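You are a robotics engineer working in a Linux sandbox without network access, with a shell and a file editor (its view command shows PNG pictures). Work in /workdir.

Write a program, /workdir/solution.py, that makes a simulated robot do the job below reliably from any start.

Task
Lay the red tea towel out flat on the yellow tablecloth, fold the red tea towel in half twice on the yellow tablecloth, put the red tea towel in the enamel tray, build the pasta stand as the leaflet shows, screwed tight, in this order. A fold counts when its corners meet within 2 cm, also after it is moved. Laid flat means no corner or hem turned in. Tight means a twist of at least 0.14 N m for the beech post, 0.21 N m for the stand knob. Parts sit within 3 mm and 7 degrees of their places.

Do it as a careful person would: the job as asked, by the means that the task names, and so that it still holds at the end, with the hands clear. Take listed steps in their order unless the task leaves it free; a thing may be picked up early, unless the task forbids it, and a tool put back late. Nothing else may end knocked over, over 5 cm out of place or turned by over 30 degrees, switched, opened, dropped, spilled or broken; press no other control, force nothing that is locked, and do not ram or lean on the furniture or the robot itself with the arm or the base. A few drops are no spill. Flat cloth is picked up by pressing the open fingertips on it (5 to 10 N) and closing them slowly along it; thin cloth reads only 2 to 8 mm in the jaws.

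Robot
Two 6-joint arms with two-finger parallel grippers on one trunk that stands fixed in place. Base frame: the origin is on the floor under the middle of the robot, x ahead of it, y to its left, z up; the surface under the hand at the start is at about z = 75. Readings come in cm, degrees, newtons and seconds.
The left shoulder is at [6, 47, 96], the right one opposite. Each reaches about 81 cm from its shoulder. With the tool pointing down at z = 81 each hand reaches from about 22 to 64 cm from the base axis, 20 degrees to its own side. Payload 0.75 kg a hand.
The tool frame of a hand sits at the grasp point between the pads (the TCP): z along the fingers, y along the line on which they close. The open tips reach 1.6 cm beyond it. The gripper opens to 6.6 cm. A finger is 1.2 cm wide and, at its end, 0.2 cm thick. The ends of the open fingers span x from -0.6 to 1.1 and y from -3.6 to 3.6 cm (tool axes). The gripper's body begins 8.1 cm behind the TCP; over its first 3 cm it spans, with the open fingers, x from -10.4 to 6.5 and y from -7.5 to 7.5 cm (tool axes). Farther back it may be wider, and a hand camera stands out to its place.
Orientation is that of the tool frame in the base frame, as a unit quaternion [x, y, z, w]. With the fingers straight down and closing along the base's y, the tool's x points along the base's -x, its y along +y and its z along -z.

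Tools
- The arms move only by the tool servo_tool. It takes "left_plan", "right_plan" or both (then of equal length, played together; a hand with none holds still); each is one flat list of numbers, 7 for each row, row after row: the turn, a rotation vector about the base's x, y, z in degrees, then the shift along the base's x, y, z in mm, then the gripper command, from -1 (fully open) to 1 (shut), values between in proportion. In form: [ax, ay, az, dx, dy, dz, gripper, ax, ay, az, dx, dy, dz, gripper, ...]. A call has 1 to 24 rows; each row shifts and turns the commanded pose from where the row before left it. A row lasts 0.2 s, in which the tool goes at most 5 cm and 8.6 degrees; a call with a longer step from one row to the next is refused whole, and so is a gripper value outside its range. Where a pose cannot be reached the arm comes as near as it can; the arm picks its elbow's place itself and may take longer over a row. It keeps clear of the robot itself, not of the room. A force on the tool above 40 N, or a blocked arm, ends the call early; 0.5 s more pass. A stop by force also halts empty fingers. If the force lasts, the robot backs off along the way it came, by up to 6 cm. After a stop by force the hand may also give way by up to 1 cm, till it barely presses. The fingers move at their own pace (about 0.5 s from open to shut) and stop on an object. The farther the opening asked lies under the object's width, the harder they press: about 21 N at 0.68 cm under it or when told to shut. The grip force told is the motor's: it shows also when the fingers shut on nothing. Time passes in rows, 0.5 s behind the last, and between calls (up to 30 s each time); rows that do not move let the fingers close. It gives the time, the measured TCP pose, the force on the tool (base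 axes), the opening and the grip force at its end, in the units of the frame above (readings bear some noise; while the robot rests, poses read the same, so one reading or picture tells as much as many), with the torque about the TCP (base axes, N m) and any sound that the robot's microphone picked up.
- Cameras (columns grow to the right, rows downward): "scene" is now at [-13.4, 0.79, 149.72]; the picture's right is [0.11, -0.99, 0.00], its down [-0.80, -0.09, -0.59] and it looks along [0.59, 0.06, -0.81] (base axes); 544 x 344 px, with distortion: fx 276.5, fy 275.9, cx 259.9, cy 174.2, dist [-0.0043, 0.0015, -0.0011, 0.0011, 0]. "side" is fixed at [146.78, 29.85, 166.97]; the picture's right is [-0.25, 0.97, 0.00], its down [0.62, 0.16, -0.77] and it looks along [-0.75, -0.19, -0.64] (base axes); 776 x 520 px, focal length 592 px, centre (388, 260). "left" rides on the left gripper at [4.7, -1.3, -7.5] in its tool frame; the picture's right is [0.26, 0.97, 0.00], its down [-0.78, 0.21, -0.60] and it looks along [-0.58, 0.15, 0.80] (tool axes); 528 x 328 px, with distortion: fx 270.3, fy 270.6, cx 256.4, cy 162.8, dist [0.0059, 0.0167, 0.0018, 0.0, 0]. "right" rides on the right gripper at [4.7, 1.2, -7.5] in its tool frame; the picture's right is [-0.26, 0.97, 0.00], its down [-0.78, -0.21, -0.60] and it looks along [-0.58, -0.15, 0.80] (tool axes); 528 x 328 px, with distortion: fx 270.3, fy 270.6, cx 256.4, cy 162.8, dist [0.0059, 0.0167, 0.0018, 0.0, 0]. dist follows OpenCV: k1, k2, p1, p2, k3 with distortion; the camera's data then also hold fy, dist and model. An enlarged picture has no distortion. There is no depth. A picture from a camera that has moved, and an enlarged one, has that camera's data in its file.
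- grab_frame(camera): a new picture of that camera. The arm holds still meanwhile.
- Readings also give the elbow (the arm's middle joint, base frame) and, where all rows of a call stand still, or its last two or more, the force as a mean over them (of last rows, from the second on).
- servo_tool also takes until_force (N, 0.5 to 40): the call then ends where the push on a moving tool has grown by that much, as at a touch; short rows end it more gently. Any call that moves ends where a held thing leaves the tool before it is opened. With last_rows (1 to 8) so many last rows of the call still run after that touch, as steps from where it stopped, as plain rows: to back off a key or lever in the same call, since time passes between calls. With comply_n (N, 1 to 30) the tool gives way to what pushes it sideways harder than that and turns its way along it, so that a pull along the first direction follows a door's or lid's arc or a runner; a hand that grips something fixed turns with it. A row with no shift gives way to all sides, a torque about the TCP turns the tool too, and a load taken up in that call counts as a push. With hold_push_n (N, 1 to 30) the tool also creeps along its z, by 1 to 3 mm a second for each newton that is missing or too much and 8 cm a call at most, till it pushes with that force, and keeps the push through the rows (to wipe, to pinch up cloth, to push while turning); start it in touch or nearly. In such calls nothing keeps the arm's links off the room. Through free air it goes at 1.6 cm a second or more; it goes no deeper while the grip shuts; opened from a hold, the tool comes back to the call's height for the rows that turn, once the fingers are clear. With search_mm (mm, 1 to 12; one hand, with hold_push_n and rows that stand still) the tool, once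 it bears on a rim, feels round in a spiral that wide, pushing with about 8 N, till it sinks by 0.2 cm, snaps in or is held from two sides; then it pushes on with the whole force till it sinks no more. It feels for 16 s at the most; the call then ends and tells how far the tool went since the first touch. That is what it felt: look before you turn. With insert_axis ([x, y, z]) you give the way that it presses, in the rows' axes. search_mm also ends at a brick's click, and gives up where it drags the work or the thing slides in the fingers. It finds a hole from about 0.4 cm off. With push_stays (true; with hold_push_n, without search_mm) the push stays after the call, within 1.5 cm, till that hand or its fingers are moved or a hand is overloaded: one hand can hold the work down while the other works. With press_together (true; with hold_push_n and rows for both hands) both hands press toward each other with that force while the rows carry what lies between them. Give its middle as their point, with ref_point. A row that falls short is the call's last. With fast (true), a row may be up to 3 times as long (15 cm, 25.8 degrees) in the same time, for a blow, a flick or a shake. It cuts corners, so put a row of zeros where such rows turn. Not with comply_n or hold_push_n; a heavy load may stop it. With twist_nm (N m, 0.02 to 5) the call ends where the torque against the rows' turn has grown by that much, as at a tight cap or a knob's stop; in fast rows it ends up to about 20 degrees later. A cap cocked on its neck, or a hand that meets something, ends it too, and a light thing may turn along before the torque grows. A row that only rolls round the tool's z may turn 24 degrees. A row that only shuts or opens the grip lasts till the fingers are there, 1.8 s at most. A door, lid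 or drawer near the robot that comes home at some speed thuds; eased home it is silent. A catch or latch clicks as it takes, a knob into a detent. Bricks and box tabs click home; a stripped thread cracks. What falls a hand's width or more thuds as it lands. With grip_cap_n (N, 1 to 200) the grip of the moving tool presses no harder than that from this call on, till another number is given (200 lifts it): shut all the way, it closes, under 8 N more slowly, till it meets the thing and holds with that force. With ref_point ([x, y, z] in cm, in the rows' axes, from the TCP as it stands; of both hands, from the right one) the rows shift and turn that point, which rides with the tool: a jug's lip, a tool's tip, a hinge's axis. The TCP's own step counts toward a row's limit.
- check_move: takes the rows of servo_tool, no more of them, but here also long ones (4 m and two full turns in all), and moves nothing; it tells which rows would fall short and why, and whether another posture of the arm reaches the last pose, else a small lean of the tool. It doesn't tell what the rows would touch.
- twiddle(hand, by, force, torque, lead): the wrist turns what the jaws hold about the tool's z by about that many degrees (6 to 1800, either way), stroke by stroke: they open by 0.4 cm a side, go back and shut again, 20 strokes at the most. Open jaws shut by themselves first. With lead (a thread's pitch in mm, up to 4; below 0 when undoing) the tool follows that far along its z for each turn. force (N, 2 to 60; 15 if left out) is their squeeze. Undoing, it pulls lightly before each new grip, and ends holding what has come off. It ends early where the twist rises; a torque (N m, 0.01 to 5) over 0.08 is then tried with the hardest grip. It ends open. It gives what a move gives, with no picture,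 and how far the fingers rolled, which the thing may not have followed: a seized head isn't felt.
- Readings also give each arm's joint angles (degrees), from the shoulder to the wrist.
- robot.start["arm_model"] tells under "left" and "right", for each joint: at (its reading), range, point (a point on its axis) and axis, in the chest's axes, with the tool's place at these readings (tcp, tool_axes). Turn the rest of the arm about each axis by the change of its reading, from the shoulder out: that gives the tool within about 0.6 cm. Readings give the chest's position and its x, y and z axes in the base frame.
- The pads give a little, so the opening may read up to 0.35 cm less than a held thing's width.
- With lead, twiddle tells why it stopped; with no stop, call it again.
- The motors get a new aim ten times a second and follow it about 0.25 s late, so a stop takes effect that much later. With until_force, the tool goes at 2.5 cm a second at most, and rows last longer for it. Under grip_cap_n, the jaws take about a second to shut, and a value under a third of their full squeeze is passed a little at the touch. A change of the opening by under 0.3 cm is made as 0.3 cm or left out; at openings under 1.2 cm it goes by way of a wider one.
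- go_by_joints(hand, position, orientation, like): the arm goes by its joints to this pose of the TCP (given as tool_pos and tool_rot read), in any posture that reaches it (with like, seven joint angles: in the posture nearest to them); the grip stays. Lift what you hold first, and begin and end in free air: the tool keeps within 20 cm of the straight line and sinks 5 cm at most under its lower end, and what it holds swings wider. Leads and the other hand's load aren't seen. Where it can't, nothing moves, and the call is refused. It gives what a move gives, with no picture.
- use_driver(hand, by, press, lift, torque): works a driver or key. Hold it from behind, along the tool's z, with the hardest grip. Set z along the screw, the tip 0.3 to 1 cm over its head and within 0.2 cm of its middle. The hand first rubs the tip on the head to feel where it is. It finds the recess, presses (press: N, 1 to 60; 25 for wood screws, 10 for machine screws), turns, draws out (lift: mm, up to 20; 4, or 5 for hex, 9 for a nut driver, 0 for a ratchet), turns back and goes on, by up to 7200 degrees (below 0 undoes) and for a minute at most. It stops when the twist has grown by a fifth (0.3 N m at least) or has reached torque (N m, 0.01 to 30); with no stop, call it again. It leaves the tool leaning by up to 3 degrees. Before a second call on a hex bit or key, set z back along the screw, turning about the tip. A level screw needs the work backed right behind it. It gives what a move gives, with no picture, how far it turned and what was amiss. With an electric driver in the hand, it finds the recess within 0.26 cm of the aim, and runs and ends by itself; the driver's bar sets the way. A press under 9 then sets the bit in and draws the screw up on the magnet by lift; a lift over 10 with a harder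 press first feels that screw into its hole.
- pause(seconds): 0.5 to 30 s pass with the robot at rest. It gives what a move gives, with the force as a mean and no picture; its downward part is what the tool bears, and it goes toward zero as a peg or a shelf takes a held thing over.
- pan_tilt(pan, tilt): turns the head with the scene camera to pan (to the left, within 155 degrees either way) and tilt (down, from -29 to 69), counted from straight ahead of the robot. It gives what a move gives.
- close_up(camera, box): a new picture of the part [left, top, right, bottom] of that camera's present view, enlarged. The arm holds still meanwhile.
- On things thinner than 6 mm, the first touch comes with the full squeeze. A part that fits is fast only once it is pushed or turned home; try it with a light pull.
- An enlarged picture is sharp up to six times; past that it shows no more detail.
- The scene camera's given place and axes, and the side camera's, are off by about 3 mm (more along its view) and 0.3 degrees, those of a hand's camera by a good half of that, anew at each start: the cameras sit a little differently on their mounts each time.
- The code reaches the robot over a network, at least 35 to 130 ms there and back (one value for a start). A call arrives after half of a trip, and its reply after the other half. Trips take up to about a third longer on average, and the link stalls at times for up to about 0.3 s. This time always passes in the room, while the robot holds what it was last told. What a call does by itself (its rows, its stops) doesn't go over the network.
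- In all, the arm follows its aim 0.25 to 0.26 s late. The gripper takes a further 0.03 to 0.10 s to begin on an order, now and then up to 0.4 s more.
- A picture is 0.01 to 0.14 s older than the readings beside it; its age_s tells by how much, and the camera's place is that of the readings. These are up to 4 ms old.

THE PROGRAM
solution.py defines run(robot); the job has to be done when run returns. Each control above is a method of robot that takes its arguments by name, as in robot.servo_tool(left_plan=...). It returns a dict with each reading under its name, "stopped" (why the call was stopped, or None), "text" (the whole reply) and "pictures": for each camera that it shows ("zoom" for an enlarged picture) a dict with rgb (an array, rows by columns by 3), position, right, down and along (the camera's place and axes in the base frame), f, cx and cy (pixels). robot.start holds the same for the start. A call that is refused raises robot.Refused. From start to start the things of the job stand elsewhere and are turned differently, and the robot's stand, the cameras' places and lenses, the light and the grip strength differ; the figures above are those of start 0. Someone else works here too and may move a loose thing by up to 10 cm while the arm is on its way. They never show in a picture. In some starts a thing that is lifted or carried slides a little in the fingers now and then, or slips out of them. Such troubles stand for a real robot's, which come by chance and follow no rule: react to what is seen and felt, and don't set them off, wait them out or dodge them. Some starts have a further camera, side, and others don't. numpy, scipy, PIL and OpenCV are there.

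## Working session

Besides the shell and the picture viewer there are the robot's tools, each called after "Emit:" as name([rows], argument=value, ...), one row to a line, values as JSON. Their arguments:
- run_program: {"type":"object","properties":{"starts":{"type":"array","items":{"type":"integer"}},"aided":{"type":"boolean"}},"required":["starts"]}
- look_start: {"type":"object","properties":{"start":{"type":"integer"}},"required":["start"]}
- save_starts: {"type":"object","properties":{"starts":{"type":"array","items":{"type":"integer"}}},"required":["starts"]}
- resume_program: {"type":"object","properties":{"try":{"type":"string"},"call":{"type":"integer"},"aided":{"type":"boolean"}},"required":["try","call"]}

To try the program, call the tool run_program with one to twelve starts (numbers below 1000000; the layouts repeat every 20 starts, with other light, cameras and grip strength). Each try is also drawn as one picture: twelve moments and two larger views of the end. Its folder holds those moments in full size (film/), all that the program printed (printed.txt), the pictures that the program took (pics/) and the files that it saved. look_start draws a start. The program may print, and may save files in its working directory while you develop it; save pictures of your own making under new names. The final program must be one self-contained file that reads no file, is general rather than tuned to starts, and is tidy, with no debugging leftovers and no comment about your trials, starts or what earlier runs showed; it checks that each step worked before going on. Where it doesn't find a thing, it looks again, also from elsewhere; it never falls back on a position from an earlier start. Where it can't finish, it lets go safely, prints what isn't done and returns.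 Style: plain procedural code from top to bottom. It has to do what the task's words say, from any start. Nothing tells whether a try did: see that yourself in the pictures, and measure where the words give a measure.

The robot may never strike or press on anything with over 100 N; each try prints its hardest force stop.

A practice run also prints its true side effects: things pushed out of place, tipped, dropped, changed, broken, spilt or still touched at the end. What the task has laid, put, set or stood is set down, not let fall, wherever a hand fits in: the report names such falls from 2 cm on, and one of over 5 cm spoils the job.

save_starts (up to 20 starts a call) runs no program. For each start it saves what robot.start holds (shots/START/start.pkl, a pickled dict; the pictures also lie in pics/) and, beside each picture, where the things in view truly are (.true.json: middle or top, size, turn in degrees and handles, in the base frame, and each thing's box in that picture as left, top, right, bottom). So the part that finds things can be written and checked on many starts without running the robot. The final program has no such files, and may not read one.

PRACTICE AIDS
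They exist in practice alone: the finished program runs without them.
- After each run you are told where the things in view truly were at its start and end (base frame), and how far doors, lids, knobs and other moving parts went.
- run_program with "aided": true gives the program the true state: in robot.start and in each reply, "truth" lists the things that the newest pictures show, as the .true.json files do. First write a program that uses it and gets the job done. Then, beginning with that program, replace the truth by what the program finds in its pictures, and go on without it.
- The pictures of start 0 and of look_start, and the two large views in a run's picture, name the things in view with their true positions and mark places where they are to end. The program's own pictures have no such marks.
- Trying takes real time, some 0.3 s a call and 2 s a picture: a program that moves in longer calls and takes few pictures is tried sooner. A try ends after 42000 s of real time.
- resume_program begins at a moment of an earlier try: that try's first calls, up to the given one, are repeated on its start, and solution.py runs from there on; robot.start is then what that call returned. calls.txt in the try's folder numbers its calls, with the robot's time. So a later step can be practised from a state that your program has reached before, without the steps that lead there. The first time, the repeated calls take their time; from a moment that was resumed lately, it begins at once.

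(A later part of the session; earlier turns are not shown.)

```bash
cd /workdir && cat src/core.py
```

```text
import cv2
import numpy as np
from scipy import fft
from scipy.optimize import least_squares
from scipy.spatial import ConvexHull
from scipy.spatial.transform import Rotation

# Lengths are in cm and angles in degrees, in the base frame as the scene camera sees it.
HANDS = ("left", "right")
JOINTS = [0, 1, 3, 4, 5, 6]
UP = np.array([0.0, 0.0, 1.0])
ORIGIN = np.zeros(3)
LEVEL = np.eye(3)
TABLE = 75.0
OPEN = 6.6
TIP = 1.6
REACH = 59.5  # from the shoulder to the wrist
PLAY = np.array([0.13, 1.05, 0.36, 0.1, 0.14, 0.12])  # how far each joint trails its aim by friction
SAG = np.array([0, 1.0, 0, 0, 0, 0])  # how far each joint hangs under its aim
STIFFNESS = np.array([3.0, 10.0, 10.0, 0.7, 2.0, 0.7])  # of the joints, in N cm per square degree

S = {}  # what is known of the robot and the things


class Failed(Exception):
    """A step could not be done."""


def need(done, what):
    if not done:
        raise Failed(what)


def attempt(step, *args, tries=3):
    """Does a step, and begins it again if it fails."""
    for _ in range(tries - 1):
        try:
            return step(*args)
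        except Failed as problem:
            print(f"Trying again: {problem}.")
            log('AGAIN', problem)
    return step(*args)


# ---------------------------------------------------------------- geometry

def vec(*a):
    return np.array(a, float)


def unit(v):
    v = np.asarray(v, float)
    return v / (np.linalg.norm(v, axis=-1, keepdims=True) + 1e-12)


def norm(v):
    return float(np.linalg.norm(v))


def rot(v):
    """Rotation matrix of a rotation vector."""
    return cv2.Rodrigues(np.radians(np.asarray(v, float)))[0]


def rotvec(R):
    return Rotation.from_matrix(R).as_rotvec(degrees=True)


def turn_onto(a, b):
    """The smallest rotation that takes the direction a to b."""
    normal = np.cross(unit(a), unit(b))
    return rot(unit(normal) * angle(a, b))


def angle(a, b):
    return float(np.degrees(np.arccos(np.clip(unit(a) @ unit(b), -1, 1))))


def heading(yaw):
    return vec(np.cos(np.radians(yaw)), np.sin(np.radians(yaw)), 0)


def bearing(v):
    return float(np.degrees(np.arctan2(v[1], v[0])))


def wrap(a, period=360):
    return (a + period / 2) % period - period / 2


def at_height(p, z):
    return vec(p[0], p[1], z)


def apart(a, b):
    """Level distance."""
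    return float(np.hypot(a[0] - b[0], a[1] - b[1]))


def tool(yaw, lean=0.0):
    """Fingers down, the hand camera looking toward yaw, the fingers leaning that way by lean."""
    return rot(yaw * UP) @ rot((0, -lean, 0)) @ np.diag([-1.0, 1.0, -1.0])


# ---------------------------------------------------------------- arm model

def forward(hand, q):
    """Tool position, tool axes and Jacobian at the joint angles q, as the motors tell them."""
    m = S["model"][hand]
    R, t = LEVEL, ORIGIN
    axes, points = [], []
    for a, c, d in zip(m["axis"], m["point"], q - m["at"]):
        axes.append(R @ a)
        points.append(R @ c + t)
        turn = rot(a * d)
        R, t = R @ turn, t + R @ (c - turn @ c)
    p, axes = R @ m["tcp"] + t, np.array(axes)
    return p, R @ m["axes"], np.vstack([np.radians(np.cross(axes, p - np.array(points))).T, axes.T])


def actual(hand, q, errors=None):
    """The same for the real arm: errors holds its joint offsets, its base's shift and tilt, and its sag."""
    e = S["errors"][hand] if errors is None else errors
    upper, fore, wrist = np.sin(np.radians([q[1] + 11, q[1] + q[2], q[1] + q[2] + q[4]]))
    p, R, J = forward(hand, q + e[:6] + vec(0, e[11] * (upper + fore - 1.4) / 2, e[12] * (fore - 1), 0, e[13] * wrist, 0))
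    tilt = rot((e[9], e[10], 0))
    return tilt @ (p - shoulder(hand)) + shoulder(hand) + e[6:9], tilt @ R, J


def shoulder(hand):
    return S["model"][hand]["point"][1]


def inverse(hand, p, R, q, model=actual, stiff=0.3):
    """Joint angles near q for a tool pose, and whether they reach it."""
    low, high = S["model"][hand]["range"].T
    weight = vec(1, 1, 1, stiff, stiff, stiff)
    q = np.array(q, float)
    for _ in range(40):
        p0, R0, J = model(hand, q)
        e = np.r_[p - p0, rotvec(R @ R0.T)] * weight
        if norm(e) < 0.002:
            break
        J = J * weight[:, None]
        step = np.linalg.solve(J.T @ J + 1e-4 * np.eye(6), J.T @ e)
        q = np.clip(q + step * min(1, 20 / (abs(step).max() + 1e-9)), low + 3, high - 3)
    return q, norm(e) < 0.05


def posture(hand, p, R):
    """Joint angles with the elbow up and the wrist bent down for a tool pose, or None."""
    m = S["model"][hand]
    way = bearing(p - 20 * R[:, 2] - shoulder(hand))
    base = m["at"][0] + wrap(way - bearing(m["point"][4] - shoulder(hand))) * np.sign(m["axis"][0][2])
    seeds = [vec(base, 25, 70, 0, 70, roll) for roll in range(-150, 151, 30)]
    q, reached = inverse(hand, p, R, min(seeds, key=lambda s: norm(rotvec(forward(hand, s)[1] @ R.T))))
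    return q if reached and q[2] > 24 and q[4] > 12 and abs(q[3]) < 110 else None


def setup(robot):
    start = robot.start
    S.clear()
    S.update(robot=robot, model={}, errors={}, mount={}, lens={}, q={}, slack={}, grip={}, opening={}, force={}, sights={}, held={},
             built=[], filled=[], strays=set())
    origin, axes = vec(*start["chest position"]), np.array(start["chest axes"], float).T
    for hand in HANDS:
        m = start["arm_model"][hand]
        S["model"][hand] = dict(
            at=vec(*m["at"])[JOINTS], range=np.array(m["range"])[JOINTS],
            point=np.array(m["point"])[JOINTS] @ axes.T + origin, axis=unit(np.array(m["axis"])[JOINTS] @ axes.T),
            tcp=axes @ m["tcp"] + origin, axes=Rotation.from_matrix(axes @ np.array(m["tool_axes"]).T).as_matrix())
        S["errors"][hand], S["slack"][hand], S["sights"][hand] = np.zeros(14), np.zeros(6), []
        S["grip"][hand] = start[hand + "_opening"]
    note(start)
    S["aim"] = {hand: forward(hand, S["q"][hand])[1] for hand in HANDS}


def note(reply):
    """Keeps the readings of a reply; the joint angles are sharpened by the finer tool readings."""
    for hand in HANDS:
        if hand + "_tool_pos" in reply:
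            q = vec(*reply[hand + "_joint angles"])[JOINTS]
            p, R, J = forward(hand, q)
            e = np.r_[reply[hand + "_tool_pos"] - p, rotvec(Rotation.from_quat(reply[hand + "_tool_rot"]).as_matrix() @ R.T)]
            weight = vec(5, 5, 5, 1, 1, 1)
            J = J * weight[:, None]
            S["q"][hand] = q + np.linalg.solve(J.T @ J + np.eye(6), J.T @ (e * weight))
            S["opening"][hand] = reply[hand + "_opening"]
            S["force"][hand] = vec(*reply.get(hand + "_mean force", reply[hand + "_contact_force"]))
            S["reply"] = reply
    return reply


def track(reply, args):
    """Follows how the tools are told to stand; a stop sets the aim of both arms to where they are."""
    for hand in HANDS:
        for turn in np.reshape(args.get(hand + "_plan", []), (-1, 7))[:, :3]:
            S["aim"][hand] = rot(turn) @ S["aim"][hand]
        if reply.get("stopped"):
            S["aim"][hand], S["slack"][hand] = forward(hand, S["q"][hand])[1], np.zeros(6)
    return reply


def call(name, **args):
    return track(note(getattr(S["robot"], name)(**args)), args)


def pose(hand):
    return actual(hand, S["q"][hand])[:2]


# ---------------------------------------------------------------- moving

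def row(a, b, opening, share=1.0):
    """A row of servo_tool that goes that share of the way from the aim a to the aim b."""
    turn, shift = rotvec(b[1] @ a[1].T), 10 * (b[0] - a[0])
    return [float(v) for v in (*turn * share, *shift * share, np.clip(1 - 2 * opening / OPEN, -1, 1))]


def still(openings):
    """Rows in which only the fingers move."""
    return sum((row((ORIGIN, LEVEL), (ORIGIN, LEVEL), opening) for opening in openings), [])


def go_to(hand, q):
    """Takes the arm to these joint angles by its joints; after this it is known exactly how the tool is aimed."""
    p, R, _ = forward(hand, q - SAG)
    call("go_by_joints", hand=hand, position=p.tolist(), orientation=Rotation.from_matrix(R).as_quat().tolist(), like=np.insert(q, 2, 0).tolist())
    S["aim"][hand], S["slack"][hand] = R, np.zeros(6)


def follow(ways, openings=None, rest=1, free=True, **options):
    """Takes the arms along ways, {hand: [joint angles, ...]}, in step, leading each joint by its friction.

    With free false, what an arm falls short of its way is remembered as the push that it keeps up.
    """
    S["grip"].update(openings or {})
    targets, runs, plans, size = {}, {}, {hand: [] for hand in ways}, 3 if options.get("fast") else 1
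    for hand, way in ways.items():
        q, slack, run = S["q"][hand], S["slack"][hand], np.zeros(6)
        targets[hand] = [q + slack]
        for k, step in enumerate(way):
            slack = np.clip(np.clip(slack, -PLAY, PLAY) + PLAY * (step - q) / 0.03, -PLAY, PLAY)
            targets[hand] += [q + slack] * (k == 0) + [step + slack]
            q, run = step, run * (run * (step - q) >= 0) + step - q
        runs[hand] = run
    aims = {hand: [forward(hand, q) for q in qs] for hand, qs in targets.items()}
    if all(abs(qs[1] - qs[0]).max() < 0.5 for qs in targets.values()):
        aims = {hand: poses[:1] + poses[2:] for hand, poses in aims.items()}
    for k in range(1, min(map(len, aims.values()))):
        whole = [row(poses[k - 1], poses[k], 0) for poses in aims.values()]
        n = int(max(max(norm(r[:3]) / 8.4, norm(r[3:6]) / 49) for r in whole) / size) + 1
        for hand, poses in aims.items():
            plans[hand] += row(poses[k - 1], poses[k], S["grip"][hand], 1 / n) * n
    plans = {hand + "_plan": rows + still([S["grip"][hand]] * rest) for hand, rows in plans.items()}
    for first in range(0, min(map(len, plans.values())), 24 * 7):
        reply = call("servo_tool", **{name: rows[first:first + 24 * 7] for name, rows in plans.items()}, **options)
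        if reply["stopped"]:
            break
    for hand, run in runs.items():
        slack = targets[hand][-1] - S["q"][hand]
        followed = (abs(run) > 0.7) | ((S["q"][hand] - ways[hand][-1] + run) * np.sign(run) > 0.1) & (abs(run) > 0.03)
        if not reply["stopped"]:
            S["slack"][hand] = np.where(followed, PLAY * np.sign(run), np.clip(slack, -PLAY, PLAY)) if free else slack
        if S["q"][hand][2] < 17:  # a straight elbow might go on to bend the wrong way
            log('STRAIGHT', hand, S["q"][hand], ways[hand][-1])
            go_to(hand, ways[hand][-1] + max(32 - ways[hand][-1][2], 0) * vec(0, -0.5, 1, 0, -0.5, 0))
    return reply


def lines(paths, step=3.0):
    """Joint angles along straight lines from where the tools are through their poses, {hand: [(p, R), ...]}, in step."""
    paths = {hand: [pose(hand), *poses] for hand, poses in paths.items()}
    ways = {hand: [S["q"][hand]] for hand in paths}
    for leg in range(1, min(map(len, paths.values()))):
        legs = {hand: (*path[leg - 1], path[leg][0] - path[leg - 1][0], rotvec(path[leg][1] @ path[leg - 1][1].T)) for hand, path in paths.items()}
        n = int(max(max(norm(by) / step, norm(turn) / min(max(7.5, 1.6 * step), 4 * step)) for _, _, by, turn in legs.values())) + 1
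        for hand, (p, R, by, turn) in legs.items():
            for k in range(1, n + 1):
                q, reached = inverse(hand, p + by * k / n, rot(turn * k / n) @ R, ways[hand][-1])
                if not reached and norm(actual(hand, q)[0] - p - by * k / n) > 0.7:
                    raise Failed(f"the {hand} arm does not reach {np.round(p + by).tolist()}")
                ways[hand].append(q)
    return {hand: way[1:] for hand, way in ways.items()}


def carry(paths, step=2.5, least=0.08, **options):
    """Takes what the hands hold along their paths, and tells whether they still hold it."""
    ways = lines(paths, step)
    for _ in range(4):
        stopped = follow(ways, **options)["stopped"]
        if not stopped or min(S["opening"][hand] for hand in ways) < least:
            break
        done = int(np.argmin(sum(np.linalg.norm(np.array(way) - S["q"][hand], axis=1) for hand, way in ways.items())))
        ways = {hand: way[min(done + 1, len(way) - 1):] for hand, way in ways.items()}
    return min(S["opening"][hand] for hand in ways) >= least


def straight(hand, poses, step=3.0):
    return lines({hand: poses}, step)[hand]


def move(hand, p, R=None, step=3.0, opening=None, **options):
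    R = pose(hand)[1] if R is None else R
    return follow({hand: straight(hand, [(np.array(p, float), R)], step)}, None if opening is None else {hand: opening}, **options)


def shift(hand, by, **options):
    return move(hand, pose(hand)[0] + by, **options)


def drawn_in(hand, p, R, spare=1.0):
    """The point p, drawn level toward the shoulder as far as it takes to reach it."""
    arm = p - 20 * R[:, 2] - shoulder(hand)
    room = np.sqrt((REACH - spare) ** 2 - arm[2] ** 2)
    return p - at_height(arm, 0) * max(0, 1 - room / apart(arm, ORIGIN))


def column(hand, q, height, step):
    """Joint angles that take the tool straight up from where it is at q to height."""
    p, R, _ = actual(hand, q)
    way = [q]
    for z in np.linspace(p[2], height, int(max(height - p[2], 0) / step + 0.9) + 1)[1:]:
        way.append(inverse(hand, drawn_in(hand, at_height(p, z), R), R, way[-1])[0])
    return way


def route(hand, p, R, height, step):
    """Joint angles that take the tool up to height, across by the joints, and down to the pose."""
    goal = posture(hand, np.array(p, float), R)
    if goal is None:
        raise Failed(f"the {hand} arm does not reach {np.round(p).tolist()}")
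    way, down = column(hand, S["q"][hand], height, step), column(hand, goal, height, step)[::-1]
    q0, a, b = way[-1], actual(hand, way[-1])[0], actual(hand, down[0])[0]
    n = int(max(1.2 * norm(b - a) / step, abs(down[0] - q0).max() / (2 * step))) + 1
    for k in range(1, n + 1):
        q = q0 + (down[0] - q0) * k / n
        here, axes, _ = actual(hand, q)
        way.append(inverse(hand, at_height(here, max(here[2], a[2] + (b[2] - a[2]) * k / n)), axes, q)[0])
    return way[1:] + down[1:]


def together(ways, openings=None, **options):
    """Follows ways of unequal length."""
    n = max(map(len, ways.values()))
    return follow({hand: way + way[-1:] * (n - len(way)) for hand, way in ways.items()}, openings, **options)


def travel(goals, height=0.0, step=4.5, opening=None, **options):
    """Takes the tools through free air, at height or above, to their poses, {hand: (p, R)}."""
    openings = None if opening is None else dict.fromkeys(goals, opening)
    reply = together({hand: route(hand, p, R, height, step) for hand, (p, R) in goals.items()}, openings, **options)
    need(not reply["stopped"], "an arm was stopped on its way")


def rise(hands, height, step=4.0, **options):
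    return together({hand: column(hand, S["q"][hand], height, step) for hand in hands}, **options)


def settle(hand, p, R, within=0.06, point=ORIGIN, tries=6, along=ORIGIN):
    """Brings the tool, and most exactly its point (tool axes), to the pose against the joints' friction; errors along matter less."""
    scale = LEVEL - 0.75 * np.outer(along, along)
    for _ in range(tries):
        here, axes, J = actual(hand, S["q"][hand])
        off, turned = p + R @ point - here - axes @ point, rotvec(R @ axes.T)
        if norm(scale @ off) < within and norm(turned) < 0.6 + 3 * within:
            return True
        if norm(off) > 0.8 or norm(turned) > 2:
            move(hand, p, R, step=0.8)
            continue
        J = np.vstack([scale @ (J[:3] + np.radians(np.cross(J[3:].T, axes @ point)).T), 0.06 * J[3:]])
        wanted, best = np.r_[scale @ off, 0.06 * turned], None
        for choice in range(1, 64):
            used = np.array([choice >> j & 1 for j in range(6)], bool)
            step = np.zeros(6)
            step[used] = np.linalg.lstsq(J[:, used], wanted, rcond=None)[0]
            doubt = 0.04 + np.maximum(0.14 - abs(step), 0) + 0.08 * abs(np.sign(step) * PLAY - S["slack"][hand])
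            cost = norm(J @ step - wanted) ** 2 + norm(doubt * used * np.linalg.norm(J, axis=0)) ** 2
            if best is None or cost < best[0]:
                best = cost, step
        follow({hand: [S["q"][hand] + best[1]]})
    return False


def reach(goals, within=0.4, step=3.0, **options):
    """Moves straight to the poses, {hand: (p, R)}, and moves on if the soft joints leave a tool short of its pose."""
    for _ in range(3):
        reply = follow(lines({hand: [goal] for hand, goal in goals.items()}, step), **options)
        goals = {hand: goal for hand, goal in goals.items() if norm(pose(hand)[0] - goal[0]) > within}
        if reply["stopped"] or not goals:
            break
    return reply


def pushed(hand, way):
    """Notes that the joints are loaded by a push of the tool along way."""
    torque = actual(hand, S["q"][hand])[2][:3].T @ unit(way)
    S["slack"][hand] = PLAY * np.clip(torque / 0.1, -1, 1)


def bias(hand, push):
    """Takes the lead out of the joints and sets their aims so that the tool pushes with that force where it is."""
    q = S["q"][hand]
    aim = q + actual(hand, q)[2][:3].T @ push / STIFFNESS
    rows = row(forward(hand, q + S["slack"][hand]), forward(hand, aim), S["grip"][hand])
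    if not call("servo_tool", **{hand + "_plan": rows})["stopped"]:
        S["slack"][hand] = aim - S["q"][hand]


def grip(hand, opening, **options):
    """Moves only the fingers, and returns the opening that they reach."""
    S["grip"][hand] = opening
    call("servo_tool", **{hand + "_plan": still([opening] * 2)}, **options)
    return S["opening"][hand]
```

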